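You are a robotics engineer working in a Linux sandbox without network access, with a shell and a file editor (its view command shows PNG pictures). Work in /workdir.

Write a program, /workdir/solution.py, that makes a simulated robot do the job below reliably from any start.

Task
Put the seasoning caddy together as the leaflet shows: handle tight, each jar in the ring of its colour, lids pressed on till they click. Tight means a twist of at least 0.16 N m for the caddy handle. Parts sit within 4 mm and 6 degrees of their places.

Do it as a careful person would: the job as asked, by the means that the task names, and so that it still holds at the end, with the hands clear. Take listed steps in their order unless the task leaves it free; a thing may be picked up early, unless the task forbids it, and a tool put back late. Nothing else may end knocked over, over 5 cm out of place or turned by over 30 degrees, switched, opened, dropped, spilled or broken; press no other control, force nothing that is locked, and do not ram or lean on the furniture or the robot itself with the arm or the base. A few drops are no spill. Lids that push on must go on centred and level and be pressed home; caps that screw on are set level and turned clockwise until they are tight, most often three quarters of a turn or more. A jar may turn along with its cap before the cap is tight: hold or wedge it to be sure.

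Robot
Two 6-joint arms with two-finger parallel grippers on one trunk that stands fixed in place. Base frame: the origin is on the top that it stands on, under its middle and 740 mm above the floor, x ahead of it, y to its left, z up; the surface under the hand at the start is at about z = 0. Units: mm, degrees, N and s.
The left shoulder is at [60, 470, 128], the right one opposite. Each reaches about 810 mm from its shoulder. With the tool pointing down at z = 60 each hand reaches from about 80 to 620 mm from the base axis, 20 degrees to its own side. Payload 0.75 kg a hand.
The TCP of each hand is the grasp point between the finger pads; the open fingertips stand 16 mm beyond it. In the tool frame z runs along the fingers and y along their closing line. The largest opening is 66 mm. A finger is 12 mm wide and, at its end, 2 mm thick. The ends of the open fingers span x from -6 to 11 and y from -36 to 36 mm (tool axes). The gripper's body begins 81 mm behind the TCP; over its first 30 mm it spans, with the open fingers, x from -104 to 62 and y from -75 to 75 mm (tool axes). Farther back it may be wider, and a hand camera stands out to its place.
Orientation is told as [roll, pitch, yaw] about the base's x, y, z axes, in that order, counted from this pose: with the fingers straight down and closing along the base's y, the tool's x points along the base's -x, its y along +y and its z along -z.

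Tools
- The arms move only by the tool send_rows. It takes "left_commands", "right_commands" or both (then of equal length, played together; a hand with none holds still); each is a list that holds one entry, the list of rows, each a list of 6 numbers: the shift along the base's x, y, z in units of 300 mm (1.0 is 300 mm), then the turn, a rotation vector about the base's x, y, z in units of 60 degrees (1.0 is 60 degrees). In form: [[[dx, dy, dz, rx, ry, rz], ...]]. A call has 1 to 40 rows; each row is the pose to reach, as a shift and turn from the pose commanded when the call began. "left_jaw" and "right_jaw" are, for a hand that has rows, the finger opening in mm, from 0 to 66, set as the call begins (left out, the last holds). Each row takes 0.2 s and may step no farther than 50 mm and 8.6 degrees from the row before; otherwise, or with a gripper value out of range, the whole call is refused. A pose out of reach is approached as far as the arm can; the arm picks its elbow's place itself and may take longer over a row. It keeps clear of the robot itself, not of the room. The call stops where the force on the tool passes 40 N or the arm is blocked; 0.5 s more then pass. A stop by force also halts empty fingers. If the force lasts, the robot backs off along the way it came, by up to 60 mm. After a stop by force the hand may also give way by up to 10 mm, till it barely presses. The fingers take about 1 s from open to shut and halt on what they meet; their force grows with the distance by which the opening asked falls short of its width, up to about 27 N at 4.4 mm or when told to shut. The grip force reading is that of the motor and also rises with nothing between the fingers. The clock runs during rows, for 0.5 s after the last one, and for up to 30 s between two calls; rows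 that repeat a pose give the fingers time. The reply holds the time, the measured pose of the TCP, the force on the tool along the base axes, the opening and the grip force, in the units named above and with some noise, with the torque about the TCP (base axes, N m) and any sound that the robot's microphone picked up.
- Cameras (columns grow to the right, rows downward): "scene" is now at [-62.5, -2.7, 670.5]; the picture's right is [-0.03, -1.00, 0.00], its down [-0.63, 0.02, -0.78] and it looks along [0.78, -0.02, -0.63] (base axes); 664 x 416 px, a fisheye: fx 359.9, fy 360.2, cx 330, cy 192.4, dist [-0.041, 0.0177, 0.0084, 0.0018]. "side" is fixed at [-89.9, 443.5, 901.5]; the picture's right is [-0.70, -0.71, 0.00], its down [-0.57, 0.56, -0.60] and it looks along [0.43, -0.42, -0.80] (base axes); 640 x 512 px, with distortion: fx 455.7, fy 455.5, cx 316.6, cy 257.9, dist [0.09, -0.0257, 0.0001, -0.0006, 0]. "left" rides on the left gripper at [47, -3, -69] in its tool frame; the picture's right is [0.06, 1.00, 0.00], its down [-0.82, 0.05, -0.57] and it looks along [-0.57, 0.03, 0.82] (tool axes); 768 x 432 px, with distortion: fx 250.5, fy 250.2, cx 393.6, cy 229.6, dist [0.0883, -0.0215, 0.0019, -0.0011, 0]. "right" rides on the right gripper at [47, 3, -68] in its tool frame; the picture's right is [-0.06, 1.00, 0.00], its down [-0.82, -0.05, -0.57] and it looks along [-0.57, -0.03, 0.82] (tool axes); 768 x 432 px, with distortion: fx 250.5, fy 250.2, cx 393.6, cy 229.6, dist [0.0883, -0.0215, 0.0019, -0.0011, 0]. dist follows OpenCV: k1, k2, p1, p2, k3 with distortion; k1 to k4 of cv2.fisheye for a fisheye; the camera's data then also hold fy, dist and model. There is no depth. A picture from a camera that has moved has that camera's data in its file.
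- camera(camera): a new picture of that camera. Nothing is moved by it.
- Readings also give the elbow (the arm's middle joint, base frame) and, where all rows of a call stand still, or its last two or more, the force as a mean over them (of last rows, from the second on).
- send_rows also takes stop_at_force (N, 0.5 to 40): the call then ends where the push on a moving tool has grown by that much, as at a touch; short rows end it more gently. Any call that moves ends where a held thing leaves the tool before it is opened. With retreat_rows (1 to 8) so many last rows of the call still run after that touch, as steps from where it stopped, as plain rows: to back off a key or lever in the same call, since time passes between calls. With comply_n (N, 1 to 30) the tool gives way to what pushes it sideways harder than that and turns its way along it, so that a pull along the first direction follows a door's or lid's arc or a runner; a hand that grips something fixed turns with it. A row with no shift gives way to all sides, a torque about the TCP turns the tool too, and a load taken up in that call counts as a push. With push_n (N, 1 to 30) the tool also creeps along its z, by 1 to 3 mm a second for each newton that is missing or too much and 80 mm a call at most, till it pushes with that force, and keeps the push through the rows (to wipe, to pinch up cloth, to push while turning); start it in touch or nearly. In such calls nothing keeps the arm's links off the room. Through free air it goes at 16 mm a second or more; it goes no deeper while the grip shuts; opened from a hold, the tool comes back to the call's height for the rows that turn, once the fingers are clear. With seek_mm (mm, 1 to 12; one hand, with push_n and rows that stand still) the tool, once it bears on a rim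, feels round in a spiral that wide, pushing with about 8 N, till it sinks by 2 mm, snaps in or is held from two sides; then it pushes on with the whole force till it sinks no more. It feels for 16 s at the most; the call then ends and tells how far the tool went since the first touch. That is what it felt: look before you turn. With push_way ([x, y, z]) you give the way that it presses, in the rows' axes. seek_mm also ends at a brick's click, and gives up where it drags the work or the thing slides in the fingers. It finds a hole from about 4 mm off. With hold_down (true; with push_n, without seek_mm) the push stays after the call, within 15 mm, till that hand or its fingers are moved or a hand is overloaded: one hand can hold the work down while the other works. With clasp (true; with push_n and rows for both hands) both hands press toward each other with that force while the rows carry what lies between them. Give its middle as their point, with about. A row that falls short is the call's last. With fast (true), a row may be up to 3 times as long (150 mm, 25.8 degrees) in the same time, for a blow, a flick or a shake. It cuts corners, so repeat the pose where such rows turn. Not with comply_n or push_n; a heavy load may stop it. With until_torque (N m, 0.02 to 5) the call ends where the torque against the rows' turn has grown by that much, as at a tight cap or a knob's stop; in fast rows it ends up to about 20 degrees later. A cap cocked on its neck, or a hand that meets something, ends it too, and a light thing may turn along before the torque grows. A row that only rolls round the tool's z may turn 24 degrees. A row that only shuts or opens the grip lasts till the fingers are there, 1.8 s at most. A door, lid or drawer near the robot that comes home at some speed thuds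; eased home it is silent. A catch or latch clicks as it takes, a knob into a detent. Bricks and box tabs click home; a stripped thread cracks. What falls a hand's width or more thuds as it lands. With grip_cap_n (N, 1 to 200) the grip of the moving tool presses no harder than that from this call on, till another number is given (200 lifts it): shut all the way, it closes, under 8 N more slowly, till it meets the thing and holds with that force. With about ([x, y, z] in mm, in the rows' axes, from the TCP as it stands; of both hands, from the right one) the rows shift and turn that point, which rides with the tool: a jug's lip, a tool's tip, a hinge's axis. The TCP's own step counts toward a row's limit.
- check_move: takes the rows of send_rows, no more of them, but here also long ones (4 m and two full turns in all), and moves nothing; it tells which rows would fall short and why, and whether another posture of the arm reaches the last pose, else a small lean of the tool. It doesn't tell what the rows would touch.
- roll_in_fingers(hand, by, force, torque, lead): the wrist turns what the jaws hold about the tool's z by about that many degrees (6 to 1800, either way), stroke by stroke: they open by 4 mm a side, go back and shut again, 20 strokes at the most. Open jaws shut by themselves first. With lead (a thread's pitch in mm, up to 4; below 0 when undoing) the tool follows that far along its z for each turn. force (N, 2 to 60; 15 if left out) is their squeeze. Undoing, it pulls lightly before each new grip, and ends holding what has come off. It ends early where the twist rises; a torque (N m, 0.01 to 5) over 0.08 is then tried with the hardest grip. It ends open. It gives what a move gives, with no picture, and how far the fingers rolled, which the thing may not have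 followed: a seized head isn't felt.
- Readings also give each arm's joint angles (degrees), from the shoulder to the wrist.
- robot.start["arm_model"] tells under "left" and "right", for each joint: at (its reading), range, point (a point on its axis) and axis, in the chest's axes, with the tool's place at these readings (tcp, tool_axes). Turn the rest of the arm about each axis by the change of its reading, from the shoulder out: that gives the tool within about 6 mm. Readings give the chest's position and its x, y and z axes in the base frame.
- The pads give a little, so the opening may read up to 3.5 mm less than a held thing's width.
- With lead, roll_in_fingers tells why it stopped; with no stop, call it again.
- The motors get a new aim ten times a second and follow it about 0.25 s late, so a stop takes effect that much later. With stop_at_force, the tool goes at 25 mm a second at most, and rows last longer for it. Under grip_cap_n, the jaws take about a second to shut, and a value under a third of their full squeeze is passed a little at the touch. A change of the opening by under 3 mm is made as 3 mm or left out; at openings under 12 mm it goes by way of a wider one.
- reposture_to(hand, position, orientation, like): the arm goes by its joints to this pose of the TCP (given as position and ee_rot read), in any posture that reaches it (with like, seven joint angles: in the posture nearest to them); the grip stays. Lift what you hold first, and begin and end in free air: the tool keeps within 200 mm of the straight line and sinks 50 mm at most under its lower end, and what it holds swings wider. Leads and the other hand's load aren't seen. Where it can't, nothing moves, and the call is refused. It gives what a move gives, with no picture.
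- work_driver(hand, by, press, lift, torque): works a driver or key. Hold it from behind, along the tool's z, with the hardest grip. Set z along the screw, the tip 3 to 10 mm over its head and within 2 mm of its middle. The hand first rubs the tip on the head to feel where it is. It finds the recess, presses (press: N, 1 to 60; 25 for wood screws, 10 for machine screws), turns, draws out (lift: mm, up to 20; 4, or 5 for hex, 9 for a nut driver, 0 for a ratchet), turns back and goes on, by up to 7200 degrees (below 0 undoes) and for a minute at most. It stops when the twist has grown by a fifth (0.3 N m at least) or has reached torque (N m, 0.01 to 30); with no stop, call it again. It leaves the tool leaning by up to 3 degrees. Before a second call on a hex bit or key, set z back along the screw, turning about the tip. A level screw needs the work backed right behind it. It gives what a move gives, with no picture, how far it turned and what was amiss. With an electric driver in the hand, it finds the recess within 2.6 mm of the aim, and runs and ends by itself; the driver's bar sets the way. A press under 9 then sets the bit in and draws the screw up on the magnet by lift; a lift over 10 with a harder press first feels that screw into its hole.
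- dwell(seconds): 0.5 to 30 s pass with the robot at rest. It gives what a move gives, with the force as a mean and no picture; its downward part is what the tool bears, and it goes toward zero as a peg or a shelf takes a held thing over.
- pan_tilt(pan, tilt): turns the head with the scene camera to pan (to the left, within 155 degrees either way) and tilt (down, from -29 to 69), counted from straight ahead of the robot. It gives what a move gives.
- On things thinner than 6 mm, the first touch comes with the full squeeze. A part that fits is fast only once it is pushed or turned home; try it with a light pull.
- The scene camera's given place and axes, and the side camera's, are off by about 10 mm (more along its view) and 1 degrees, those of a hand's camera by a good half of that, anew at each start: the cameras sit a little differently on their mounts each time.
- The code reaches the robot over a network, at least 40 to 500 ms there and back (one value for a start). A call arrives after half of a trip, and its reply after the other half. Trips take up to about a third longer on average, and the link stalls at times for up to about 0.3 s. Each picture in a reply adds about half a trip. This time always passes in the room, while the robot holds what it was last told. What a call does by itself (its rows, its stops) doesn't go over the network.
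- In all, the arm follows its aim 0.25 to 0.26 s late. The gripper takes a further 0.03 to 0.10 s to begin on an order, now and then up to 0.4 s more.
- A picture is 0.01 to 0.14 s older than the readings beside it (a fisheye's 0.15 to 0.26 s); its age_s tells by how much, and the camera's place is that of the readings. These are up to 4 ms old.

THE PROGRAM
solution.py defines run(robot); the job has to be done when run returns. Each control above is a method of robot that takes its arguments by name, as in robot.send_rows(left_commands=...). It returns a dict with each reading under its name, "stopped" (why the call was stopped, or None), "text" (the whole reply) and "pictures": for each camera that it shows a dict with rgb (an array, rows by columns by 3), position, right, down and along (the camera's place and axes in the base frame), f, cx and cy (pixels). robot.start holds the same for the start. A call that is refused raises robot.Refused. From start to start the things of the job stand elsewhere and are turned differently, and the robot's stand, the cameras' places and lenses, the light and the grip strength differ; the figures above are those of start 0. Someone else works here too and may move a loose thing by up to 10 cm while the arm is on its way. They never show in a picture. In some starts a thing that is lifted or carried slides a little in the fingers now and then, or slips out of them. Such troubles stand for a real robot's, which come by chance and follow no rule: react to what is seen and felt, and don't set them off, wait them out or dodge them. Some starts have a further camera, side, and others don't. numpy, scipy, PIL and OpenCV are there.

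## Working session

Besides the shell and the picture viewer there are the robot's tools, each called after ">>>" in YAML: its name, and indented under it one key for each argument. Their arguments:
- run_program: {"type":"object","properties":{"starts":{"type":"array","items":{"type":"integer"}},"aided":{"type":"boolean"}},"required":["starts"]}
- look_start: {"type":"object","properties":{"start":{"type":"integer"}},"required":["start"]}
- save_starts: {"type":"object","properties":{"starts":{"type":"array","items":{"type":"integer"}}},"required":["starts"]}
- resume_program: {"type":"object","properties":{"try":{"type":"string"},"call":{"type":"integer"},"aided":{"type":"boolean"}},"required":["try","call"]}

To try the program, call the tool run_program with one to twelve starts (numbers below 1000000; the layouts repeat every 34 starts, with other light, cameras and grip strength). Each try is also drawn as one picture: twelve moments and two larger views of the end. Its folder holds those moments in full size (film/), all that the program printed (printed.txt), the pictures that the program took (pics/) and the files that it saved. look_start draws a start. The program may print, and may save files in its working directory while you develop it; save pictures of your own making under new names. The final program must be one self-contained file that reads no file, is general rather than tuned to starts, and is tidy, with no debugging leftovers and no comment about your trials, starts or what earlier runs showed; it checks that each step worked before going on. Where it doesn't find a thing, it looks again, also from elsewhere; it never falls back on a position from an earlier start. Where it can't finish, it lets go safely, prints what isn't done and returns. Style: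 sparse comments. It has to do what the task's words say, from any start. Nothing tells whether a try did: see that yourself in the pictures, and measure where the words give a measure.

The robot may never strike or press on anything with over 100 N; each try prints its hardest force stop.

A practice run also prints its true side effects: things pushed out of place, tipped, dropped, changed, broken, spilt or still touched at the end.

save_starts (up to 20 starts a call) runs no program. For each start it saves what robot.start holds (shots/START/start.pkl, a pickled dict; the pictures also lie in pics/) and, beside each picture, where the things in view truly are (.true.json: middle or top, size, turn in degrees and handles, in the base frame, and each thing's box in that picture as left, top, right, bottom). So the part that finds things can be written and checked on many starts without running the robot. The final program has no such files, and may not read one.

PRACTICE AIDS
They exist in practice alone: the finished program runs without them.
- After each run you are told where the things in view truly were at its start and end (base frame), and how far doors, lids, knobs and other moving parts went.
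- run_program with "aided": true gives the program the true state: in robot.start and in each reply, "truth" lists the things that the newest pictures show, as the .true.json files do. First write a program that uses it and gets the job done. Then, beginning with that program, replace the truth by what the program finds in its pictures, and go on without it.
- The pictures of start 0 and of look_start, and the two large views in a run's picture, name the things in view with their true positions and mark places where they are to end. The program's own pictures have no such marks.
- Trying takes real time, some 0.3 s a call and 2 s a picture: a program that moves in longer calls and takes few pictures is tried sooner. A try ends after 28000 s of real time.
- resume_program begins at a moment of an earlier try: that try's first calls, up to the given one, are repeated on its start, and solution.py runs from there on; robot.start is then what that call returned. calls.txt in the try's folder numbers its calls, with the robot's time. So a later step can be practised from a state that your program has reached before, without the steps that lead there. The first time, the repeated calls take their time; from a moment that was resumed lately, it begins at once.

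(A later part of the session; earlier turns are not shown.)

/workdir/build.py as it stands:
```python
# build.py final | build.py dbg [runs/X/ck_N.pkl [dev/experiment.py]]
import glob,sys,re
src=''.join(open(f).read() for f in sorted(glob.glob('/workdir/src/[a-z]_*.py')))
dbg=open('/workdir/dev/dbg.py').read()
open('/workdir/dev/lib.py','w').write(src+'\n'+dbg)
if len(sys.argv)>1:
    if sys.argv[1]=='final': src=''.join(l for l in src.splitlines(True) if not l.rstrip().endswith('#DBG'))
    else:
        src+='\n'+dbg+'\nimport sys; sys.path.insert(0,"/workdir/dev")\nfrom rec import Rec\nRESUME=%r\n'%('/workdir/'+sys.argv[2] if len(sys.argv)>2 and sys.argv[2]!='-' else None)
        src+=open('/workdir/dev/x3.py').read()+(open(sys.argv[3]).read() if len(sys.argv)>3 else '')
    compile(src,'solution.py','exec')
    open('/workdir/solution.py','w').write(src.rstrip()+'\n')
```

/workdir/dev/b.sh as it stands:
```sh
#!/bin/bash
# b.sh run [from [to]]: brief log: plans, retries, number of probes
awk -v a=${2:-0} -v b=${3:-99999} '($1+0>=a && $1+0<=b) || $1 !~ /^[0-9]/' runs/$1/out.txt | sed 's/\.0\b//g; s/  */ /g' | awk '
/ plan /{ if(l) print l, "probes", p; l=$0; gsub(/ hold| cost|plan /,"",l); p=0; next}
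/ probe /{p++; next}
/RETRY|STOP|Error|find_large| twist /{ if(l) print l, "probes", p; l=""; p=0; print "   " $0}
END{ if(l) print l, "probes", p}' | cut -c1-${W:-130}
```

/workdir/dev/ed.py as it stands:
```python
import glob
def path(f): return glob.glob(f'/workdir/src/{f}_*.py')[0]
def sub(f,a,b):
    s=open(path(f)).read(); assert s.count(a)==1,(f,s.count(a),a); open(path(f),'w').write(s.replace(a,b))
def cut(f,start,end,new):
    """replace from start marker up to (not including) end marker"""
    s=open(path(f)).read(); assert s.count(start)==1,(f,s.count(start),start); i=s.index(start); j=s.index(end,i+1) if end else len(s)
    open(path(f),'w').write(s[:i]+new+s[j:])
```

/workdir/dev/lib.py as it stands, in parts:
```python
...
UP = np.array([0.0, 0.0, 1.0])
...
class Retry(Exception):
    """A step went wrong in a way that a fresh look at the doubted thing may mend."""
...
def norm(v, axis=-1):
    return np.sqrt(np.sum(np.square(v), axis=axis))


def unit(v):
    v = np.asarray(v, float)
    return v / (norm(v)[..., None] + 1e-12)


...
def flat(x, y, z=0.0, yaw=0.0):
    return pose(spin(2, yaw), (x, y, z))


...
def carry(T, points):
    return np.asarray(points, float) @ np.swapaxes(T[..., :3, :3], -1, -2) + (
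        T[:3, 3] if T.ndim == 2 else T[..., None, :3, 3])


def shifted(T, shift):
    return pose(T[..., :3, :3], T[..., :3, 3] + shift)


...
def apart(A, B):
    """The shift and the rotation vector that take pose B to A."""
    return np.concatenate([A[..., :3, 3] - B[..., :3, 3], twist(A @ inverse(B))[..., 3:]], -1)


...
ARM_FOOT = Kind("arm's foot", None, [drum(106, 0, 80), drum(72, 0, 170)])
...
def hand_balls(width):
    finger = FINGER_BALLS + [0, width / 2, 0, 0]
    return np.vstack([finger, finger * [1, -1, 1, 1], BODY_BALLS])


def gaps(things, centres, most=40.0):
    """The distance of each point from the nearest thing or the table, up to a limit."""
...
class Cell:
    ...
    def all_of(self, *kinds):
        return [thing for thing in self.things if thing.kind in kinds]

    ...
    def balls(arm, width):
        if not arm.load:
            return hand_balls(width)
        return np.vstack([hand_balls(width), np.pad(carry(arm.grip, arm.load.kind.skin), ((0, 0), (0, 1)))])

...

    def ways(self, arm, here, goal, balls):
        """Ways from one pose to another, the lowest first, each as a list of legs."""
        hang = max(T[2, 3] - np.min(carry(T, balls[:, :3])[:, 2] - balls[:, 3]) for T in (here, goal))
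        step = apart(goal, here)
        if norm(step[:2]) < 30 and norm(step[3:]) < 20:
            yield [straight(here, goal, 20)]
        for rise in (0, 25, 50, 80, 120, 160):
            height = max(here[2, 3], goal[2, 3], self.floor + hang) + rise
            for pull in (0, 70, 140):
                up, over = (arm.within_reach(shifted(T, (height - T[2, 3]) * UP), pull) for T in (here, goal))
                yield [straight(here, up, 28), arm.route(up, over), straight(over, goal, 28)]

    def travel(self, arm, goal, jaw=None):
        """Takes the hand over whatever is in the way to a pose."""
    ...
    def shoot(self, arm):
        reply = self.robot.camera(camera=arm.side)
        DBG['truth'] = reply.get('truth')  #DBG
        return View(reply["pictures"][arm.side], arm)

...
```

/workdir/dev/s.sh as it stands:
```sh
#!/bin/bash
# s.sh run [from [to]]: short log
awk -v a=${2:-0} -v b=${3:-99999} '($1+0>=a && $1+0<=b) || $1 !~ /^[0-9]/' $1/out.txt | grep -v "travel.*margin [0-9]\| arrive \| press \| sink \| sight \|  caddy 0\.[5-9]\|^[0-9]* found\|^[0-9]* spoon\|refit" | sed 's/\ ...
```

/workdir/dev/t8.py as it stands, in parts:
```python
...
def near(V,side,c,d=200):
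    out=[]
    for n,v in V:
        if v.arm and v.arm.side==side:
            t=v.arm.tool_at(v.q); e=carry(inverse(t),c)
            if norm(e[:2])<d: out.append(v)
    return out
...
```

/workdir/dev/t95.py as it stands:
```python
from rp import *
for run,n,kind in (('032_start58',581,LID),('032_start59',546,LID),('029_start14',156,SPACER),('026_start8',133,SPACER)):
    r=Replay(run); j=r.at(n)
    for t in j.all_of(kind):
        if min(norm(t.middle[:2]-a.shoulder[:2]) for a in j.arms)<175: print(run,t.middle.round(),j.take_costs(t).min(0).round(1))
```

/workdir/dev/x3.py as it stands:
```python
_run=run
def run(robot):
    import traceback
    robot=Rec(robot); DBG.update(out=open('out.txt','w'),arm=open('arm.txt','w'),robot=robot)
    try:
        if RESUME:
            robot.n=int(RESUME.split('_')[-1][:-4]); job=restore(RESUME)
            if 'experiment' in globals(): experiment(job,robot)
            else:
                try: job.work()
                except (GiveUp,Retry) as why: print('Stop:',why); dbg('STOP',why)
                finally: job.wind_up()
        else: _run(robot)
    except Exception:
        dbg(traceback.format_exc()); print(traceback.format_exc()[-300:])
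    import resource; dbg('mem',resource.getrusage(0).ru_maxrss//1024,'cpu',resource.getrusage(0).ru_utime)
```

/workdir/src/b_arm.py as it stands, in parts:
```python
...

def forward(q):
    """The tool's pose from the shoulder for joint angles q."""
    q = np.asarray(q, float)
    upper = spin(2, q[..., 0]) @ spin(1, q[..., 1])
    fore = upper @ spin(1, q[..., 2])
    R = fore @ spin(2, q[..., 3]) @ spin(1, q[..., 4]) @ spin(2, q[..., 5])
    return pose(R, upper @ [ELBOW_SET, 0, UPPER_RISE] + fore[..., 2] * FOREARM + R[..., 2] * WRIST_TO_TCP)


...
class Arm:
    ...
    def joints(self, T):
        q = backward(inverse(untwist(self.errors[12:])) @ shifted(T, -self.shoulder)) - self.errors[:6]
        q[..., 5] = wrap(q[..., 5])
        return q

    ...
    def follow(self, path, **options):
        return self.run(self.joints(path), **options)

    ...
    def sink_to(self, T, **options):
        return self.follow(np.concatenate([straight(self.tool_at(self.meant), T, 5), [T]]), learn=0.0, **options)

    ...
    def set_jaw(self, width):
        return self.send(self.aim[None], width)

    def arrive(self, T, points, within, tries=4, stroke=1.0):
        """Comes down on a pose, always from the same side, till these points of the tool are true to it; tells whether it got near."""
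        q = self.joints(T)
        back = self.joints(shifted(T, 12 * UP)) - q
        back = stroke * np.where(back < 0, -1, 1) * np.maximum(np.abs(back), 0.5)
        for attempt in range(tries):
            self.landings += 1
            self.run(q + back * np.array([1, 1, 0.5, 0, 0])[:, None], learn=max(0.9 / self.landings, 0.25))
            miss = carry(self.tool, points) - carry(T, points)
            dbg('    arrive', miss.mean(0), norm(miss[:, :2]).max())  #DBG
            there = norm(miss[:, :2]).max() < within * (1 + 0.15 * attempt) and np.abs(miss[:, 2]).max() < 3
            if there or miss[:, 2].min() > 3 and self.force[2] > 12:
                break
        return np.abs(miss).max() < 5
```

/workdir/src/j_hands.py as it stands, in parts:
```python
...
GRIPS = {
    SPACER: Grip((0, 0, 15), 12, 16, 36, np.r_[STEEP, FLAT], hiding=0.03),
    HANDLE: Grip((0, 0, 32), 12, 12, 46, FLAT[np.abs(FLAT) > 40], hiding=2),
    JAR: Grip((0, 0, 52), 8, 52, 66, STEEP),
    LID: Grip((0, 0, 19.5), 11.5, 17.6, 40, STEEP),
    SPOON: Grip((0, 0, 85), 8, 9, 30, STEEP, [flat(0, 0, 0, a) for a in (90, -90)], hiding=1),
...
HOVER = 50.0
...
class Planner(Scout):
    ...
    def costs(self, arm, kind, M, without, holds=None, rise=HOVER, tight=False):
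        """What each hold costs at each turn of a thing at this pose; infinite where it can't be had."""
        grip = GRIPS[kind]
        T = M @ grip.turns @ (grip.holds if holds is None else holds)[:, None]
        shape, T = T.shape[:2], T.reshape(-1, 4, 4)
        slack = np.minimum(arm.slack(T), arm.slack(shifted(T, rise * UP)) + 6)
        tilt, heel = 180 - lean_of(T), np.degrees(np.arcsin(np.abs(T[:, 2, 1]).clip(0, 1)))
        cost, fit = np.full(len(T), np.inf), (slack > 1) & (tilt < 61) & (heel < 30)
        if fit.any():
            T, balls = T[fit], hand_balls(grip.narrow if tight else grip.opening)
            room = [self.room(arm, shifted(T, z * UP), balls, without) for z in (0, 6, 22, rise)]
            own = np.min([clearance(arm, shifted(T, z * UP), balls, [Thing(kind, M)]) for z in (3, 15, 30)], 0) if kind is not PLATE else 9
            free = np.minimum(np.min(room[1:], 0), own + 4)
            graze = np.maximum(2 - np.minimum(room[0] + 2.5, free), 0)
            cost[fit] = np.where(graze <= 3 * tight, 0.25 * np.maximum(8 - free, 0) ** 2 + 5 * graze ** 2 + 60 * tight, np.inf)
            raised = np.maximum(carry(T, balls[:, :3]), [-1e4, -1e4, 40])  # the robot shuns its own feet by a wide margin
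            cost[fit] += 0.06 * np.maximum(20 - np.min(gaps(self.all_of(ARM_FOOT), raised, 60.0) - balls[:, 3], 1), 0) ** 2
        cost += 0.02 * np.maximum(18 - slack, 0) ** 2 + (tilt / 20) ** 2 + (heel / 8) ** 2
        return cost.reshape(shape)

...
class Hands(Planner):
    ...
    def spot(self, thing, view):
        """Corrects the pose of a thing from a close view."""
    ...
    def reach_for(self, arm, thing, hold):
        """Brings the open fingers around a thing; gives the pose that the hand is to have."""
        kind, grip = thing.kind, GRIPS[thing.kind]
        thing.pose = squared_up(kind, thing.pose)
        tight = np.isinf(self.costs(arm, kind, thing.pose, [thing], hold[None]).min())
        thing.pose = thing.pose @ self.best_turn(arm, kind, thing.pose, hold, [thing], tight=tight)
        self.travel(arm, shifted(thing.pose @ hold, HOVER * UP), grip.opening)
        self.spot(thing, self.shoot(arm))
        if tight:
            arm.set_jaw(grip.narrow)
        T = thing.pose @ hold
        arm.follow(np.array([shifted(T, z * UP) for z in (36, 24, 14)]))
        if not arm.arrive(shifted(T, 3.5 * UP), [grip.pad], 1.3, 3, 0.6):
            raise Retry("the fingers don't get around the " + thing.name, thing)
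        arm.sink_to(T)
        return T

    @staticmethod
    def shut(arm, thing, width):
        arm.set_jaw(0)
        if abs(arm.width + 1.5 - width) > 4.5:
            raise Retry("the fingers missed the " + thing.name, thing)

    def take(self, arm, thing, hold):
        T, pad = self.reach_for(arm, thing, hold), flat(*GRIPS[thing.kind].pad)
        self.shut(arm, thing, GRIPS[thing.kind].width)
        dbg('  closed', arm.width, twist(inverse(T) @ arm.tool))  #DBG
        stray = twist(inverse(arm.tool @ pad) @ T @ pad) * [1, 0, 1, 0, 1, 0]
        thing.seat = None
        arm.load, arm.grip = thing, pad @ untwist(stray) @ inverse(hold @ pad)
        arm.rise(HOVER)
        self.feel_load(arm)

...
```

```bash
cd /workdir && cat > dev/e25.py <<'E'
from ed import *
sub('j',"""            raised = np.maximum(carry(T, balls[:, :3]), [-1e4, -1e4, 40])  # the robot shuns its own feet by a wide margin
            cost[fit] += 0.06 * np.maximum(20 - np.min(gaps(self.all_of(ARM_FOOT), raised, 60.0) - balls[:, 3], 1), 0) ** 2
""","""            cost[fit] += 0.06 * np.maximum(20 - self.foot_room(arm, T, balls), 0) ** 2
""")
sub('g',"    def ways(self",'''    def foot_room(self, arm, T, balls):
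        """How far the hand stays from the arms' feet by the robot's own readings; it won't go near them."""
        centres = carry(forward(arm.joints(T)), balls[:, :3]) + arm.shoulder
        return np.min(gaps(self.all_of(ARM_FOOT), np.maximum(centres, [-1e4, -1e4, 40]), 60.0) - balls[:, 3], -1)

    def ways(self''')
sub('b','''till these points of the tool are true to it; tells whether it got near."""''','''till these points of the tool are true to it or it meets something."""''')
sub('b',"""            if there or miss[:, 2].min() > 3 and self.force[2] > 12:
                break
        return np.abs(miss).max() < 5
""","""            if there or miss[:, 2].min() > 3 and self.force[2] > BUMP:
                break
""")
sub('b',"\n\n\ndef forward(q):","\nBUMP = 12.0  # N, more than the joints' friction shows\n\n\ndef forward(q):")
cut('j',"        self.travel(arm, shifted(thing.pose @ hold, HOVER * UP), grip.opening)","    @staticmethod\n    def shut",'''        aside = unit((thing.middle - arm.shoulder) * [1, 1, 0])
        aside *= np.clip(10 - self.foot_room(arm, thing.pose @ hold, hand_balls(grip.opening)), 0, 4)
        self.travel(arm, shifted(thing.pose @ hold, aside + HOVER * UP), grip.opening)
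        self.spot(thing, self.shoot(arm))
        if tight:
            arm.set_jaw(grip.narrow)
        T = shifted(thing.pose @ hold, aside)
        arm.follow(np.array([shifted(T, z * UP) for z in (36, 24, 14)]))
        arm.arrive(shifted(T, 3.5 * UP), [grip.pad], 1.3, 3, 0.6)
        if arm.force[2] < BUMP:
            arm.sink_to(T)
        if norm(apart(arm.tool, T)[:3]) > 6:
            raise Retry("the fingers don't get around the " + thing.name, thing)

''')
sub('j','''around a thing; gives the pose that the hand is to have."""''','''around a thing."""''')
sub('j','''        T, pad = self.reach_for(arm, thing, hold), flat(*GRIPS[thing.kind].pad)
''','''        self.reach_for(arm, thing, hold)
        T, pad = thing.pose @ hold, flat(*GRIPS[thing.kind].pad)
''')
E
python3 dev/e25.py && python3 build.py && python3 dev/t95.py; grep -h ' closed ' runs/02[6-9]*/out.txt runs/03*/out.txt | python3 -c "
import sys,re,numpy as np
v=np.array([[float(x) for x in re.findall(r'\[(.*?)\]',l)[0].split()] for l in sys.stdin]); d=np.linalg.norm(v[:,:3],axis=1)
print(len(d),np.percentile(d,[50,90,97,99]).round(1)); print(v[d>4.5][:,:3])"; sed -n '/def put(self/,/def lower/p' src/j_hands.py | head -5
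```

```text
032_start58 [ 205. -448.   20.] [ 0.5 13.3  inf  inf  inf  inf  inf  inf  inf]
032_start59 [ 196. -383.   20.] [ 0.8  0.8  4.  18.3  inf  inf  inf  inf 34.1]
029_start14 [171. 441.  13.] [25.4 23.4  inf  inf  inf  inf  inf  inf  inf  inf  inf  inf  inf  inf
  inf  inf 27.3  inf  inf  inf  inf  inf  inf  inf  inf]
029_start14 [133. 340.  13.] [ 2.2  1.3  0.6  1.4  9.2 30.6 19.7  4.2  4.   inf  inf  inf  inf  inf
  inf 14.9  3.5  6.   7.1 10.2  inf  inf  inf  inf  inf]
026_start8 [193. 429.  23.] [ 2.2  1.3  0.6  3.2 19.8  inf  inf 20.  12.8  inf  inf  inf  inf  inf
  inf  inf  8.4 14.   inf  inf  inf  inf  inf  inf  inf]
026_start8 [204. 530.   6.] [ inf  inf  inf  inf  inf  inf  inf  inf  inf  inf  inf 16.8  8.4  6.
  8.5  inf  inf  inf  inf 15.2  3.5  5.  11.9 25.4  inf]
475 [1.2 2.5 3.5 4.8]
[[  0.6   0.6  -4.5]
 [  0.9  -1.7  -4.8]
 [  0.4   0.2  -6.3]
 [  0.4   1.   -6.7]
 [  0.4   0.7 -16.4]
 [  1.    1.4  -9.5]
 [  1.    4.4  -1.2]]
    def put(self, arm, seat):
        """Feels for the seat with the load, and looks anew after every few misses."""
        thing, misses, arm.clicked = arm.load, [], False
        turned = self.best_turn(arm, thing.kind, seat.pose, inverse(arm.grip), [thing], seat.entry + 25)
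        for attempt in range(14):
```

```bash
cd /workdir
python3 build.py dbg
```

```text
(no output)
```

>>> run_program:
  starts: [48,60,61,62,63,64,66,67]
  aided: true

```text
start 48: the program ran to its end; ended at 1036 s after 692 calls; force stops 0; side effects: none; picture: runs/033_start48/film.png
truly, at the start (base frame, mm): caddy base middle [300.0, -30.0, 31.0], turned -90.0 degrees; brass spacer middle [136.0, 339.0, 13.0], turned 171.0 degrees; brass spacer middle [478.0, 318.0, 13.0], turned -171.0 degrees; brass spacer middle [174.0, 440.0, 13.0], turned 58.0 degrees; brass spacer middle [462.0, 118.0, 13.0], turned 88.0 degrees; jar holder plate middle [308.0, 205.0, 23.0], turned -95.0 degrees; chilli flake jar middle [361.0, -197.0, 43.0], turned -72.0 degrees; seasoning spoon middle [420.0, -210.0, 65.0], turned -90.0 degrees; sugar jar middle [340.0, -274.0, 43.0], turned -90.0 degrees; seasoning spoon middle [420.0, -280.0, 65.0], turned -90.0 degrees; peanut jar middle [292.0, -358.0, 43.0], turned 105.0 degrees; seasoning spoon middle [420.0, -350.0, 65.0], turned -90.0 degrees; green chilli jar middle [517.0, -344.0, 33.0], turned -140.0 degrees; seasoning spoon middle [420.0, -420.0, 65.0], turned -90.0 degrees; caddy handle middle [332.0, 435.0, 12.0], turned -87.0 degrees; jar lid middle [246.0, -170.0, 23.0], turned 180.0 degrees
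truly, at the end (base frame, mm): caddy base middle [301.0, -32.0, 31.0], turned -92.0 degrees; brass spacer middle [383.0, 45.0, 31.0], turned 153.0 degrees; brass spacer middle [218.0, -110.0, 31.0], turned 6.0 degrees; brass spacer middle [223.0, 49.0, 31.0], turned -5.0 degrees; brass spacer middle [378.0, -115.0, 31.0], turned 85.0 degrees; jar holder plate middle [300.0, -32.0, 37.0], turned -92.0 degrees; chilli flake jar middle [260.0, 10.0, 51.0], turned -44.0 degrees; seasoning spoon middle [301.0, 42.0, 73.0], turned 178.0 degrees; sugar jar middle [258.0, -73.0, 51.0], turned -62.0 degrees; seasoning spoon middle [298.0, -107.0, 73.0], turned -3.0 degrees; peanut jar middle [344.0, 10.0, 51.0], turned 178.0 degrees; seasoning spoon middle [223.0, -32.0, 73.0], turned -93.0 degrees; green chilli jar middle [342.0, -76.0, 51.0], turned -117.0 degrees; seasoning spoon middle [373.0, -34.0, 73.0], turned 88.0 degrees; caddy handle middle [301.0, -32.0, 97.0], turned -63.0 degrees; jar lid middle [258.0, -73.0, 91.0], turned -137.0 degrees

start 60: the program ran to its end; ended at 1001 s after 650 calls; force stops 0; side effects: none; picture: runs/033_start60/film.png
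truly, at the start (base frame, mm): caddy base middle [286.0, -126.0, 31.0], turned -89.0 degrees; brass spacer middle [169.0, 250.0, 13.0], turned -128.0 degrees; brass spacer middle [149.0, 294.0, 13.0], turned -16.0 degrees; brass spacer middle [503.0, 132.0, 13.0], turned -36.0 degrees; brass spacer middle [448.0, 305.0, 13.0], turned 4.0 degrees; jar holder plate middle [365.0, 99.0, 23.0], turned -93.0 degrees; chilli flake jar middle [221.0, -421.0, 43.0], turned -168.0 degrees; seasoning spoon middle [408.0, -315.0, 65.0], turned -91.0 degrees; sugar jar middle [327.0, -378.0, 43.0], turned -91.0 degrees; seasoning spoon middle [407.0, -385.0, 65.0], turned -91.0 degrees; peanut jar middle [347.0, -460.0, 43.0], turned -49.0 degrees; seasoning spoon middle [406.0, -455.0, 65.0], turned -91.0 degrees; green chilli jar middle [292.0, -298.0, 43.0], turned -155.0 degrees; seasoning spoon middle [405.0, -525.0, 65.0], turned -91.0 degrees; caddy handle middle [373.0, 360.0, 12.0], turned -99.0 degrees; jar lid middle [192.0, -282.0, 23.0], turned -139.0 degrees
truly, at the end (base frame, mm): caddy base middle [286.0, -125.0, 31.0], turned -89.0 degrees; brass spacer middle [366.0, -204.0, 31.0], turned 172.0 degrees; brass spacer middle [365.0, -44.0, 31.0], turned 124.0 degrees; brass spacer middle [208.0, -206.0, 31.0], turned -110.0 degrees; brass spacer middle [204.0, -47.0, 31.0], turned -54.0 degrees; jar holder plate middle [285.0, -126.0, 37.0], turned -89.0 degrees; chilli flake jar middle [242.0, -86.0, 51.0], turned -153.0 degrees; seasoning spoon middle [283.0, -52.0, 73.0], turned -179.0 degrees; sugar jar middle [244.0, -170.0, 51.0], turned 60.0 degrees; seasoning spoon middle [286.0, -200.0, 73.0], turned 1.0 degrees; peanut jar middle [326.0,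 -84.0, 51.0], turned -19.0 degrees; seasoning spoon middle [360.0, -125.0, 73.0], turned 91.0 degrees; green chilli jar middle [326.0, -168.0, 51.0], turned -160.0 degrees; seasoning spoon middle [210.0, -128.0, 73.0], turned -89.0 degrees; caddy handle middle [286.0, -125.0, 97.0], turned 16.0 degrees; jar lid middle [242.0, -86.0, 91.0], turned -79.0 degrees

start 61: the program ran to its end; ended at 477 s after 271 calls; force stops 0; side effects: none; picture: runs/033_start61/film.png
truly, at the start (base frame, mm): caddy base middle [304.0, -16.0, 31.0], turned -81.0 degrees; brass spacer middle [167.0, 387.0, 8.0], turned 92.0 degrees; brass spacer middle [484.0, 167.0, 13.0], turned 76.0 degrees; brass spacer middle [453.0, 84.0, 13.0], turned 74.0 degrees; brass spacer middle [437.0, 254.0, 23.0], turned -137.0 degrees; jar holder plate middle [300.0, 250.0, 23.0], turned 7.0 degrees; chilli flake jar middle [340.0, -192.0, 43.0], turned -90.0 degrees; seasoning spoon middle [420.0, -210.0, 65.0], turned -90.0 degrees; sugar jar middle [340.0, -274.0, 43.0], turned -90.0 degrees; seasoning spoon middle [420.0, -280.0, 65.0], turned -90.0 degrees; peanut jar middle [340.0, -356.0, 43.0], turned -90.0 degrees; seasoning spoon middle [420.0, -350.0, 65.0], turned -90.0 degrees; green chilli jar middle [371.0, -470.0, 43.0], turned 179.0 degrees; seasoning spoon middle [420.0, -420.0, 65.0], turned -90.0 degrees; caddy handle middle [454.0, 347.0, 19.0], turned 21.0 degrees; jar lid middle [215.0, -196.0, 23.0], turned -171.0 degrees
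truly, at the end (base frame, mm): caddy base middle [303.0, -16.0, 31.0], turned -80.0 degrees; brass spacer middle [167.0, 387.0, 8.0], turned 92.0 degrees; brass spacer middle [395.0, -82.0, 31.0], turned 54.0 degrees; brass spacer middle [369.0, 75.0, 31.0], turned 69.0 degrees; brass spacer middle [238.0, -109.0, 31.0], turned -170.0 degrees; jar holder plate middle [300.0, 250.0, 23.0], turned 7.0 degrees; chilli flake jar middle [340.0, -192.0, 43.0], turned -90.0 degrees; seasoning spoon middle [420.0, -210.0, 65.0], turned -90.0 degrees; sugar jar middle [340.0, -274.0, 43.0], turned -90.0 degrees; seasoning spoon middle [420.0, -280.0, 65.0], turned -90.0 degrees; peanut jar middle [340.0, -356.0, 43.0], turned -90.0 degrees; seasoning spoon middle [420.0, -350.0, 65.0], turned -90.0 degrees; green chilli jar middle [371.0, -470.0, 43.0], turned 179.0 degrees; seasoning spoon middle [420.0, -420.0, 65.0], turned -90.0 degrees; caddy handle middle [454.0, 347.0, 19.0], turned 23.0 degrees; jar lid middle [215.0, -196.0, 23.0], turned -171.0 degrees
Can't go on: the fingers don't get around the spacer
Not done: 1 x spacer
Not done: 1 x plate
Not done: 1 x handle
Not done: 4 x jar
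Not done: 4 x lid
Not done: 4 x spoon
Not done: the handle isn't tight

start 62: the program ran to its end; ended at 1138 s after 734 calls; force stops 0; side effects: none; picture: runs/033_start62/film.png
truly, at the start (base frame, mm): caddy base middle [261.0, 14.0, 31.0], turned -91.0 degrees; brass spacer middle [170.0, 383.0, 13.0], turned -62.0 degrees; brass spacer middle [483.0, 225.0, 13.0], turned 163.0 degrees; brass spacer middle [472.0, 289.0, 13.0], turned 61.0 degrees; brass spacer middle [348.0, 463.0, 13.0], turned -50.0 degrees; jar holder plate middle [325.0, 260.0, 23.0], turned -90.0 degrees; chilli flake jar middle [340.0, -142.0, 43.0], turned -90.0 degrees; seasoning spoon middle [420.0, -160.0, 65.0], turned -90.0 degrees; sugar jar middle [340.0, -224.0, 43.0], turned -90.0 degrees; seasoning spoon middle [420.0, -230.0, 65.0], turned -90.0 degrees; peanut jar middle [340.0, -306.0, 43.0], turned -90.0 degrees; seasoning spoon middle [420.0, -300.0, 65.0], turned -90.0 degrees; green chilli jar middle [432.0, -453.0, 33.0], turned 109.0 degrees; seasoning spoon middle [420.0, -370.0, 65.0], turned -90.0 degrees; caddy handle middle [297.0, 415.0, 22.0], turned -76.0 degrees; jar lid middle [229.0, -133.0, 23.0], turned 23.0 degrees
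truly, at the end (base frame, mm): caddy base middle [261.0, 14.0, 31.0], turned -91.0 degrees; brass spacer middle [179.0, -64.0, 31.0], turned -37.0 degrees; brass spacer middle [338.0, -67.0, 31.0], turned 130.0 degrees; brass spacer middle [343.0, 94.0, 31.0], turned 33.0 degrees; brass spacer middle [182.0, 97.0, 31.0], turned -126.0 degrees; jar holder plate middle [261.0, 14.0, 37.0], turned -91.0 degrees; chilli flake jar middle [219.0, 56.0, 51.0], turned 179.0 degrees; seasoning spoon middle [259.0, -61.0, 73.0], turned -2.0 degrees; sugar jar middle [217.0, -28.0, 51.0], turned -76.0 degrees; seasoning spoon middle [335.0, 12.0, 73.0], turned 88.0 degrees; peanut jar middle [303.0, 54.0, 51.0], turned 29.0 degrees; seasoning spoon middle [263.0, 89.0, 73.0], turned 179.0 degrees; green chilli jar middle [302.0, -30.0, 51.0], turned 124.0 degrees; seasoning spoon middle [187.0, 14.0, 73.0], turned -92.0 degrees; caddy handle middle [261.0, 14.0, 97.0], turned 142.0 degrees; jar lid middle [302.0, -30.0, 91.0], turned 24.0 degrees

start 63: the program ran to its end; ended at 1150 s after 721 calls; force stops 0; side effects: none; picture: runs/033_start63/film.png
truly, at the start (base frame, mm): caddy base middle [311.0, -27.0, 31.0], turned -88.0 degrees; brass spacer middle [177.0, 312.0, 8.0], turned -87.0 degrees; brass spacer middle [169.0, 82.0, 13.0], turned -33.0 degrees; brass spacer middle [472.0, 267.0, 8.0], turned 91.0 degrees; brass spacer middle [205.0, 225.0, 23.0], turned -49.0 degrees; jar holder plate middle [325.0, 210.0, 23.0], turned -90.0 degrees; chilli flake jar middle [340.0, -192.0, 43.0], turned -90.0 degrees; seasoning spoon middle [420.0, -210.0, 65.0], turned -90.0 degrees; sugar jar middle [294.0, -267.0, 43.0], turned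 112.0 degrees; seasoning spoon middle [420.0, -280.0, 65.0], turned -90.0 degrees; peanut jar middle [340.0, -356.0, 43.0], turned -90.0 degrees; seasoning spoon middle [420.0, -350.0, 65.0], turned -90.0 degrees; green chilli jar middle [473.0, -231.0, 38.0], turned -87.0 degrees; seasoning spoon middle [420.0, -420.0, 65.0], turned -90.0 degrees; caddy handle middle [522.0, 374.0, 12.0], turned 126.0 degrees; jar lid middle [132.0, -101.0, 13.0], turned 8.0 degrees
truly, at the end (base frame, mm): caddy base middle [311.0, -28.0, 31.0], turned -88.0 degrees; brass spacer middle [228.0, 49.0, 31.0], turned -139.0 degrees; brass spacer middle [393.0, -105.0, 31.0], turned -62.0 degrees; brass spacer middle [388.0, 55.0, 31.0], turned -115.0 degrees; brass spacer middle [234.0, -111.0, 31.0], turned 12.0 degrees; jar holder plate middle [311.0, -27.0, 37.0], turned -88.0 degrees; chilli flake jar middle [267.0, 14.0, 51.0], turned -106.0 degrees; seasoning spoon middle [236.0, -30.0, 73.0], turned -88.0 degrees; sugar jar middle [271.0, -69.0, 51.0], turned 173.0 degrees; seasoning spoon middle [385.0, -25.0, 73.0], turned 90.0 degrees; peanut jar middle [350.0, 16.0, 51.0], turned -26.0 degrees; seasoning spoon middle [313.0, -102.0, 73.0], turned 2.0 degrees; green chilli jar middle [354.0, -68.0, 51.0], turned -112.0 degrees; seasoning spoon middle [309.0, 46.0, 73.0], turned -179.0 degrees; caddy handle middle [311.0, -28.0, 97.0], turned 85.0 degrees; jar lid middle [354.0, -68.0, 91.0], turned 25.0 degrees

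start 64: the program ran to its end; ended at 496 s after 222 calls; force stops 0; side effects: none; picture: runs/033_start64/film.png
truly, at the start (base frame, mm): caddy base middle [285.0, -18.0, 31.0], turned 89.0 degrees; brass spacer middle [180.0, 336.0, 13.0], turned -175.0 degrees; brass spacer middle [320.0, 421.0, 8.0], turned 5.0 degrees; brass spacer middle [198.0, 395.0, 13.0], turned 171.0 degrees; brass spacer middle [441.0, 421.0, 13.0], turned -145.0 degrees; jar holder plate middle [333.0, 211.0, 23.0], turned -90.0 degrees; chilli flake jar middle [498.0, -441.0, 33.0], turned 113.0 degrees; seasoning spoon middle [411.0, -222.0, 65.0], turned -90.0 degrees; sugar jar middle [331.0, -286.0, 43.0], turned -90.0 degrees; seasoning spoon middle [411.0, -292.0, 65.0], turned -90.0 degrees; peanut jar middle [358.0, -363.0, 43.0], turned -25.0 degrees; seasoning spoon middle [411.0, -362.0, 65.0], turned -90.0 degrees; green chilli jar middle [516.0, -341.0, 33.0], turned -88.0 degrees; seasoning spoon middle [411.0, -432.0, 65.0], turned -90.0 degrees; caddy handle middle [463.0, 258.0, 17.0], turned -57.0 degrees; jar lid middle [241.0, -181.0, 23.0], turned 88.0 degrees
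truly, at the end (base frame, mm): caddy base middle [285.0, -18.0, 31.0], turned 89.0 degrees; brass spacer middle [363.0, -100.0, 31.0], turned 77.0 degrees; brass spacer middle [208.0, 64.0, 31.0], turned -179.0 degrees; brass spacer middle [368.0, 60.0, 31.0], turned 141.0 degrees; brass spacer middle [204.0, -95.0, 31.0], turned -116.0 degrees; jar holder plate middle [286.0, -17.0, 37.0], turned -92.0 degrees; chilli flake jar middle [498.0, -441.0, 33.0], turned 113.0 degrees; seasoning spoon middle [411.0, -222.0, 65.0], turned -90.0 degrees; sugar jar middle [331.0, -286.0, 43.0], turned -90.0 degrees; seasoning spoon middle [411.0, -292.0, 65.0], turned -90.0 degrees; peanut jar middle [358.0, -363.0, 43.0], turned -25.0 degrees; seasoning spoon middle [411.0, -362.0, 65.0], turned -90.0 degrees; green chilli jar middle [516.0, -341.0, 33.0], turned -88.0 degrees; seasoning spoon middle [411.0, -432.0, 65.0], turned -90.0 degrees; caddy handle middle [463.0, 258.0, 17.0], turned -65.0 degrees; jar lid middle [241.0, -181.0, 23.0], turned 88.0 degrees
Can't go on: there is no room to set down the handle
The left hand: there is no room to set down the handle
Not done: 1 x handle
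Not done: 4 x jar
Not done: 4 x lid
Not done: 4 x spoon
Not done: the handle isn't tight

start 66: the program ran to its end; ended at 1218 s after 747 calls; force stops 0; side effects: none; picture: runs/033_start66/film.png
truly, at the start (base frame, mm): caddy base middle [290.0, -115.0, 31.0], turned -90.0 degrees; brass spacer middle [230.0, 260.0, 23.0], turned 90.0 degrees; brass spacer middle [136.0, -16.0, 13.0], turned -25.0 degrees; brass spacer middle [464.0, 6.0, 13.0], turned 18.0 degrees; brass spacer middle [474.0, 274.0, 8.0], turned -90.0 degrees; jar holder plate middle [284.0, 121.0, 23.0], turned 161.0 degrees; chilli flake jar middle [235.0, -272.0, 43.0], turned 166.0 degrees; seasoning spoon middle [420.0, -310.0, 65.0], turned -90.0 degrees; sugar jar middle [340.0, -374.0, 43.0], turned -90.0 degrees; seasoning spoon middle [420.0, -380.0, 65.0], turned -90.0 degrees; peanut jar middle [340.0, -456.0, 43.0], turned -90.0 degrees; seasoning spoon middle [420.0, -450.0, 65.0], turned -90.0 degrees; green chilli jar middle [280.0, -540.0, 43.0], turned 79.0 degrees; seasoning spoon middle [420.0, -520.0, 65.0], turned -90.0 degrees; caddy handle middle [302.0, 302.0, 17.0], turned 153.0 degrees; jar lid middle [146.0, -218.0, 13.0], turned -178.0 degrees
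truly, at the end (base frame, mm): caddy base middle [290.0, -115.0, 31.0], turned -90.0 degrees; brass spacer middle [371.0, -194.0, 31.0], turned -70.0 degrees; brass spacer middle [211.0, -195.0, 31.0], turned 5.0 degrees; brass spacer middle [370.0, -34.0, 31.0], turned -142.0 degrees; jar holder plate middle [290.0, -115.0, 37.0], turned -90.0 degrees; chilli flake jar middle [249.0, -74.0, 51.0], turned 179.0 degrees; seasoning spoon middle [289.0, -189.0, 73.0], turned 1.0 degrees; sugar jar middle [247.0, -157.0, 51.0], turned -60.0 degrees; seasoning spoon middle [216.0, -116.0, 73.0], turned -88.0 degrees; peanut jar middle [332.0, -72.0, 51.0], turned -151.0 degrees; seasoning spoon middle [364.0, -116.0, 73.0], turned 90.0 degrees; green chilli jar middle [333.0, -157.0, 51.0], turned 125.0 degrees; seasoning spoon middle [291.0, -41.0, 73.0], turned -179.0 degrees; caddy handle middle [290.0, -115.0, 97.0], turned 95.0 degrees; jar lid middle [247.0, -157.0, 91.0], turned 167.0 degrees; jar lid middle [249.0, -74.0, 91.0], turned 111.0 degrees

start 67: the program ran to its end; ended at 1088 s after 740 calls; force stops 0; side effects: none; picture: runs/033_start67/film.png
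truly, at the start (base frame, mm): caddy base middle [264.0, -31.0, 31.0], turned -94.0 degrees; brass spacer middle [156.0, 356.0, 13.0], turned -160.0 degrees; brass spacer middle [211.0, 419.0, 8.0], turned -175.0 degrees; brass spacer middle [262.0, 397.0, 23.0], turned 175.0 degrees; brass spacer middle [487.0, 264.0, 13.0], turned 81.0 degrees; jar holder plate middle [313.0, 221.0, 23.0], turned -88.0 degrees; chilli flake jar middle [231.0, -444.0, 43.0], turned -165.0 degrees; seasoning spoon middle [420.0, -210.0, 65.0], turned -90.0 degrees; sugar jar middle [340.0, -274.0, 43.0], turned -90.0 degrees; seasoning spoon middle [420.0, -280.0, 65.0], turned -90.0 degrees; peanut jar middle [355.0, -356.0, 43.0], turned 112.0 degrees; seasoning spoon middle [420.0, -350.0, 65.0], turned -90.0 degrees; green chilli jar middle [262.0, -215.0, 43.0], turned 84.0 degrees; seasoning spoon middle [420.0, -420.0, 65.0], turned -90.0 degrees; caddy handle middle [478.0, 343.0, 12.0], turned 162.0 degrees; jar lid middle [450.0, -119.0, 13.0], turned -154.0 degrees
truly, at the end (base frame, mm): caddy base middle [264.0, -31.0, 31.0], turned -94.0 degrees; brass spacer middle [350.0, 43.0, 31.0], turned -166.0 degrees; brass spacer middle [189.0, 55.0, 31.0], turned 115.0 degrees; brass spacer middle [177.0, -105.0, 31.0], turned -124.0 degrees; brass spacer middle [337.0, -117.0, 31.0], turned 19.0 degrees; jar holder plate middle [264.0, -32.0, 37.0], turned -94.0 degrees; chilli flake jar middle [225.0, 12.0, 51.0], turned 157.0 degrees; seasoning spoon middle [338.0, -36.0, 73.0], turned 86.0 degrees; sugar jar middle [220.0, -69.0, 51.0], turned -50.0 degrees; seasoning spoon middle [258.0, -105.0, 73.0], turned -5.0 degrees; peanut jar middle [310.0, 9.0, 51.0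], turned -52.0 degrees; seasoning spoon middle [269.0, 43.0, 73.0], turned 175.0 degrees; green chilli jar middle [303.0, -76.0, 51.0], turned -126.0 degrees; seasoning spoon middle [190.0, -27.0, 73.0], turned -95.0 degrees; caddy handle middle [264.0, -31.0, 97.0], turned 13.0 degrees; jar lid middle [303.0, -76.0, 91.0], turned 170.0 degrees
```

```bash
cd /workdir; for s in 48 60 61 62 63 64 66 67; do echo "== $s snaps $(grep -c 'press.*snap' runs/033_start$s/out.txt)"; dev/b.sh 033_start$s | grep -v 'True probes [12]$' | cut -c1-150; done
```

```text
== 48 snaps 4
107 spacer [475 317 12.4] 0.01 left 3 1.04 0.00 0.00 to [215 -110 18.3] 0.00 True probes 3
   384 twist 4 154.79 0.07 0.20 [1.7 3.2 4.5]
433 jar [512 -345 33.1] 0.01 right 4 0.00 0.00 0.00 to [336 -75.6 18] 0.00 True probes 0
   440 RETRY the fingers missed the jar
== 60 snaps 4
89 spacer [171 250 13.4] 0.01 left 4 12.00 0.00 0.00 to [125 15 0] 0.00 False probes 1
   381 twist 4 155.17 0.06 0.19 [1.9 0.3 5.5]
== 61 snaps 0
147 spacer [167 386 4.8] 89.97 left 20 76.68 67.68 0.00 to [212 49.1 17.9] 0.00 True probes 0
   155 RETRY the fingers don't get around the spacer
164 spacer [167 387 7.6] 90.37 left 20 20.58 8.61 0.00 to [212 49.1 17.9] 0.00 True probes 0
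   171 RETRY the fingers don't get around the spacer
180 spacer [167 387 7.9] 88.65 left 19 17.16 10.27 0.00 to [212 49.1 17.9] 0.00 True probes 0
   187 RETRY the fingers don't get around the spacer
196 spacer [167 387 7.9] 89.56 left 20 26.43 11.59 0.00 to [212 49.1 17.9] 0.00 True probes 0
   203 RETRY the fingers don't get around the spacer
212 spacer [167 387 7.8] 88.28 left 19 22.49 13.52 0.00 to [212 49.1 17.9] 0.00 True probes 0
   219 RETRY the fingers don't get around the spacer
228 spacer [167 387 7.4] 89.02 left 20 32.14 13.75 0.00 to [212 49.1 17.9] 0.00 True probes 0
   235 RETRY the fingers don't get around the spacer
244 spacer [167 387 7.8] 89.56 left 20 37.30 14.05 0.00 to [212 49.1 17.9] 0.00 True probes 0
   251 RETRY the fingers don't get around the spacer
260 spacer [167 387 7.9] 89.09 left 19 31.41 15.63 0.00 to [212 49.1 17.9] 0.00 True probes 0
   267 RETRY the fingers don't get around the spacer
== 62 snaps 4
204 handle [303 381 54.9] 0.01 left 7 10.12 5.06 5.06 to [260 15.2 53.7] 0.00 True probes 0
   206 RETRY the handle is not where it was thought to be
215 handle [300 417 21.4] 85.52 left 8 71.74 61.28 5.06 to [260 15.2 53.7] 0.00 True probes 3
   401 twist 5 -100.46 0.07 0.30 [-2.1 0.9 4.2]
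525 lid [323 -460 13.7] 0.01 right 4 0.00 0.00 0.00 to [219 56.5 80.8] 0.00 True probes 0
   527 RETRY the lid is not where it was thought to be
600 spoon [419 -298 65.5] 0.54 right 13 12.00 0.00 0.00 to [185 16.2 17.8] 0.00 False probes 1
== 63 snaps 4
166 spacer [477 263 8.4] 88.71 left 20 11.19 0.00 0.00 to [231 48 18.7] 0.00 True probes 0
   168 RETRY the spacer is not where it was thought to be
   437 twist 5 -116.91 0.08 0.31 [-1.2 -4.5 2.8]
== 64 snaps 0
202 handle [463 262 16.8] 94.62 left 0 21.36 0.05 5.06 to [243 165 18.7] 86.00 False probes 0
   209 RETRY no free way for the hand
   209 RETRY there is no room to set down the handle
   209 RETRY there is no room to set down the handle
   209 RETRY there is no room to set down the handle
   209 RETRY there is no room to set down the handle
   209 RETRY there is no room to set down the handle
   209 RETRY there is no room to set down the handle
   209 RETRY there is no room to set down the handle
== 66 snaps 4
135 spacer [231 261 23.1] 0.01 left 4 0.00 0.00 0.00 to [213 -35.1 18.4] 0.00 True probes 0
   143 RETRY the hand was stopped: stopped in row 5 (left hand): the held thing left the tool; the commanded pose is now the measu
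   145 RETRY the spacer has slipped out of the fingers
230 handle [305 305 11.9] 86.19 left 0 26.44 5.13 5.06 to [213 120 18.7] 86.00 False probes 1
   406 twist 4 155.15 0.07 0.25 [1.5 1.5 4.9]
628 spoon [425 -518 64.8] 1.28 right 4 0.00 0.00 0.00 to [293 -40.3 18.2] 0.00 True probes 3
== 67 snaps 4
198 spacer [211 417 7.9] 89.31 left 21 28.43 3.82 0.00 to [125 88 8] 90.00 False probes 1
   424 twist 4 155.36 0.07 0.26 [-0.6 -4.3 3.9]
452 jar [333 -277 43.3] 0.02 right 4 0.00 0.00 0.00 to [214 -72.1 18] 0.00 True probes 0
   454 RETRY the jar is not where it was thought to be
484 jar [255 -217 43.1] 0.01 right 3 1.28 1.14 0.00 to [298 -79.1 17.3] 0.00 True probes 0
   492 RETRY the hand was stopped: stopped in row 4 (right hand): the held thing left the tool; the commanded pose is now the meas
   494 RETRY the jar has slipped out of the fingers
```

```bash
cd /workdir && W=190 dev/s.sh runs/033_start64 185 230 | head -50
```

```text
187 closed 28.80 [0.2 1.3 2.3 -0.3 0 -0.2]
190 load 28.80 0.70 169 [-0.1 0.2 0 0.5 -0.3 -0.3] 0.71 169 [-0.1 0.2 0 0.5 -0.3 -0.3] T[1.5 2.7 0] tilt 1/1 yaw -0.1
198 probe [0 0] [0.7 0.5 -9.2]
202 spot plate 0.57 [0.7 0.5 0.1 0 0 -0.3] T[1.4 2.1 -0.1] tilt 0/0 yaw 0.5
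202 DONE plate [0.7 0.5 0.1] 426.80 150.30
202 plan handle [463 262 16.8] 94.62 left hold 0 cost 21.36 0.05 5.06 to [243 165 18.7] 86.00 False
204 spot handle 0.78 [0.1 -0.3 -0.3 -1 -0.4 -0.1] T[-0.5 3.2 0.4] tilt 94/94
208 closed 10.40 [-1.5 0.6 3.3 -0.1 -0.4 -0.3]
209 bent left [270 165 51.3] 38.03 [20.5 22.5 17.6]
209 RETRY no free way for the hand
209 bent left [270 165 51.3] 38.03 [20.5 22.5 17.6]
209 bent left [276 151 51.3] 34.49 [20.3 20.1 20.7]
209 bent left [290 145 51.3] 35.95 [19.7 19.8 22.6]
209 RETRY there is no room to set down the handle
209 bent left [270 165 51.3] 38.03 [20.5 22.5 17.6]
209 bent left [276 151 51.3] 34.49 [20.3 20.1 20.7]
209 bent left [290 145 51.3] 35.95 [19.7 19.8 22.6]
209 RETRY there is no room to set down the handle
209 bent left [270 165 51.3] 38.03 [20.5 22.5 17.6]
209 bent left [276 151 51.3] 34.49 [20.3 20.1 20.7]
209 bent left [290 145 51.3] 35.95 [19.7 19.8 22.6]
209 RETRY there is no room to set down the handle
209 bent left [270 165 51.3] 38.03 [20.5 22.5 17.6]
209 bent left [276 151 51.3] 34.49 [20.3 20.1 20.7]
209 bent left [290 145 51.3] 35.95 [19.7 19.8 22.6]
209 RETRY there is no room to set down the handle
209 bent left [270 165 51.3] 38.03 [20.5 22.5 17.6]
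209 bent left [276 151 51.3] 34.49 [20.3 20.1 20.7]
209 bent left [290 145 51.3] 35.95 [19.7 19.8 22.6]
209 RETRY there is no room to set down the handle
209 bent left [270 165 51.3] 38.03 [20.5 22.5 17.6]
209 bent left [276 151 51.3] 34.49 [20.3 20.1 20.7]
209 bent left [290 145 51.3] 35.95 [19.7 19.8 22.6]
209 RETRY there is no room to set down the handle
209 bent left [270 165 51.3] 38.03 [20.5 22.5 17.6]
209 bent left [276 151 51.3] 34.49 [20.3 20.1 20.7]
209 bent left [290 145 51.3] 35.95 [19.7 19.8 22.6]
209 RETRY there is no room to set down the handle
209 bent left [270 165 51.3] 38.03 [20.5 22.5 17.6]
209 bent left [276 151 51.3] 34.49 [20.3 20.1 20.7]
209 bent left [290 145 51.3] 35.95 [19.7 19.8 22.6]
222 mem 310 cpu 127.01
```

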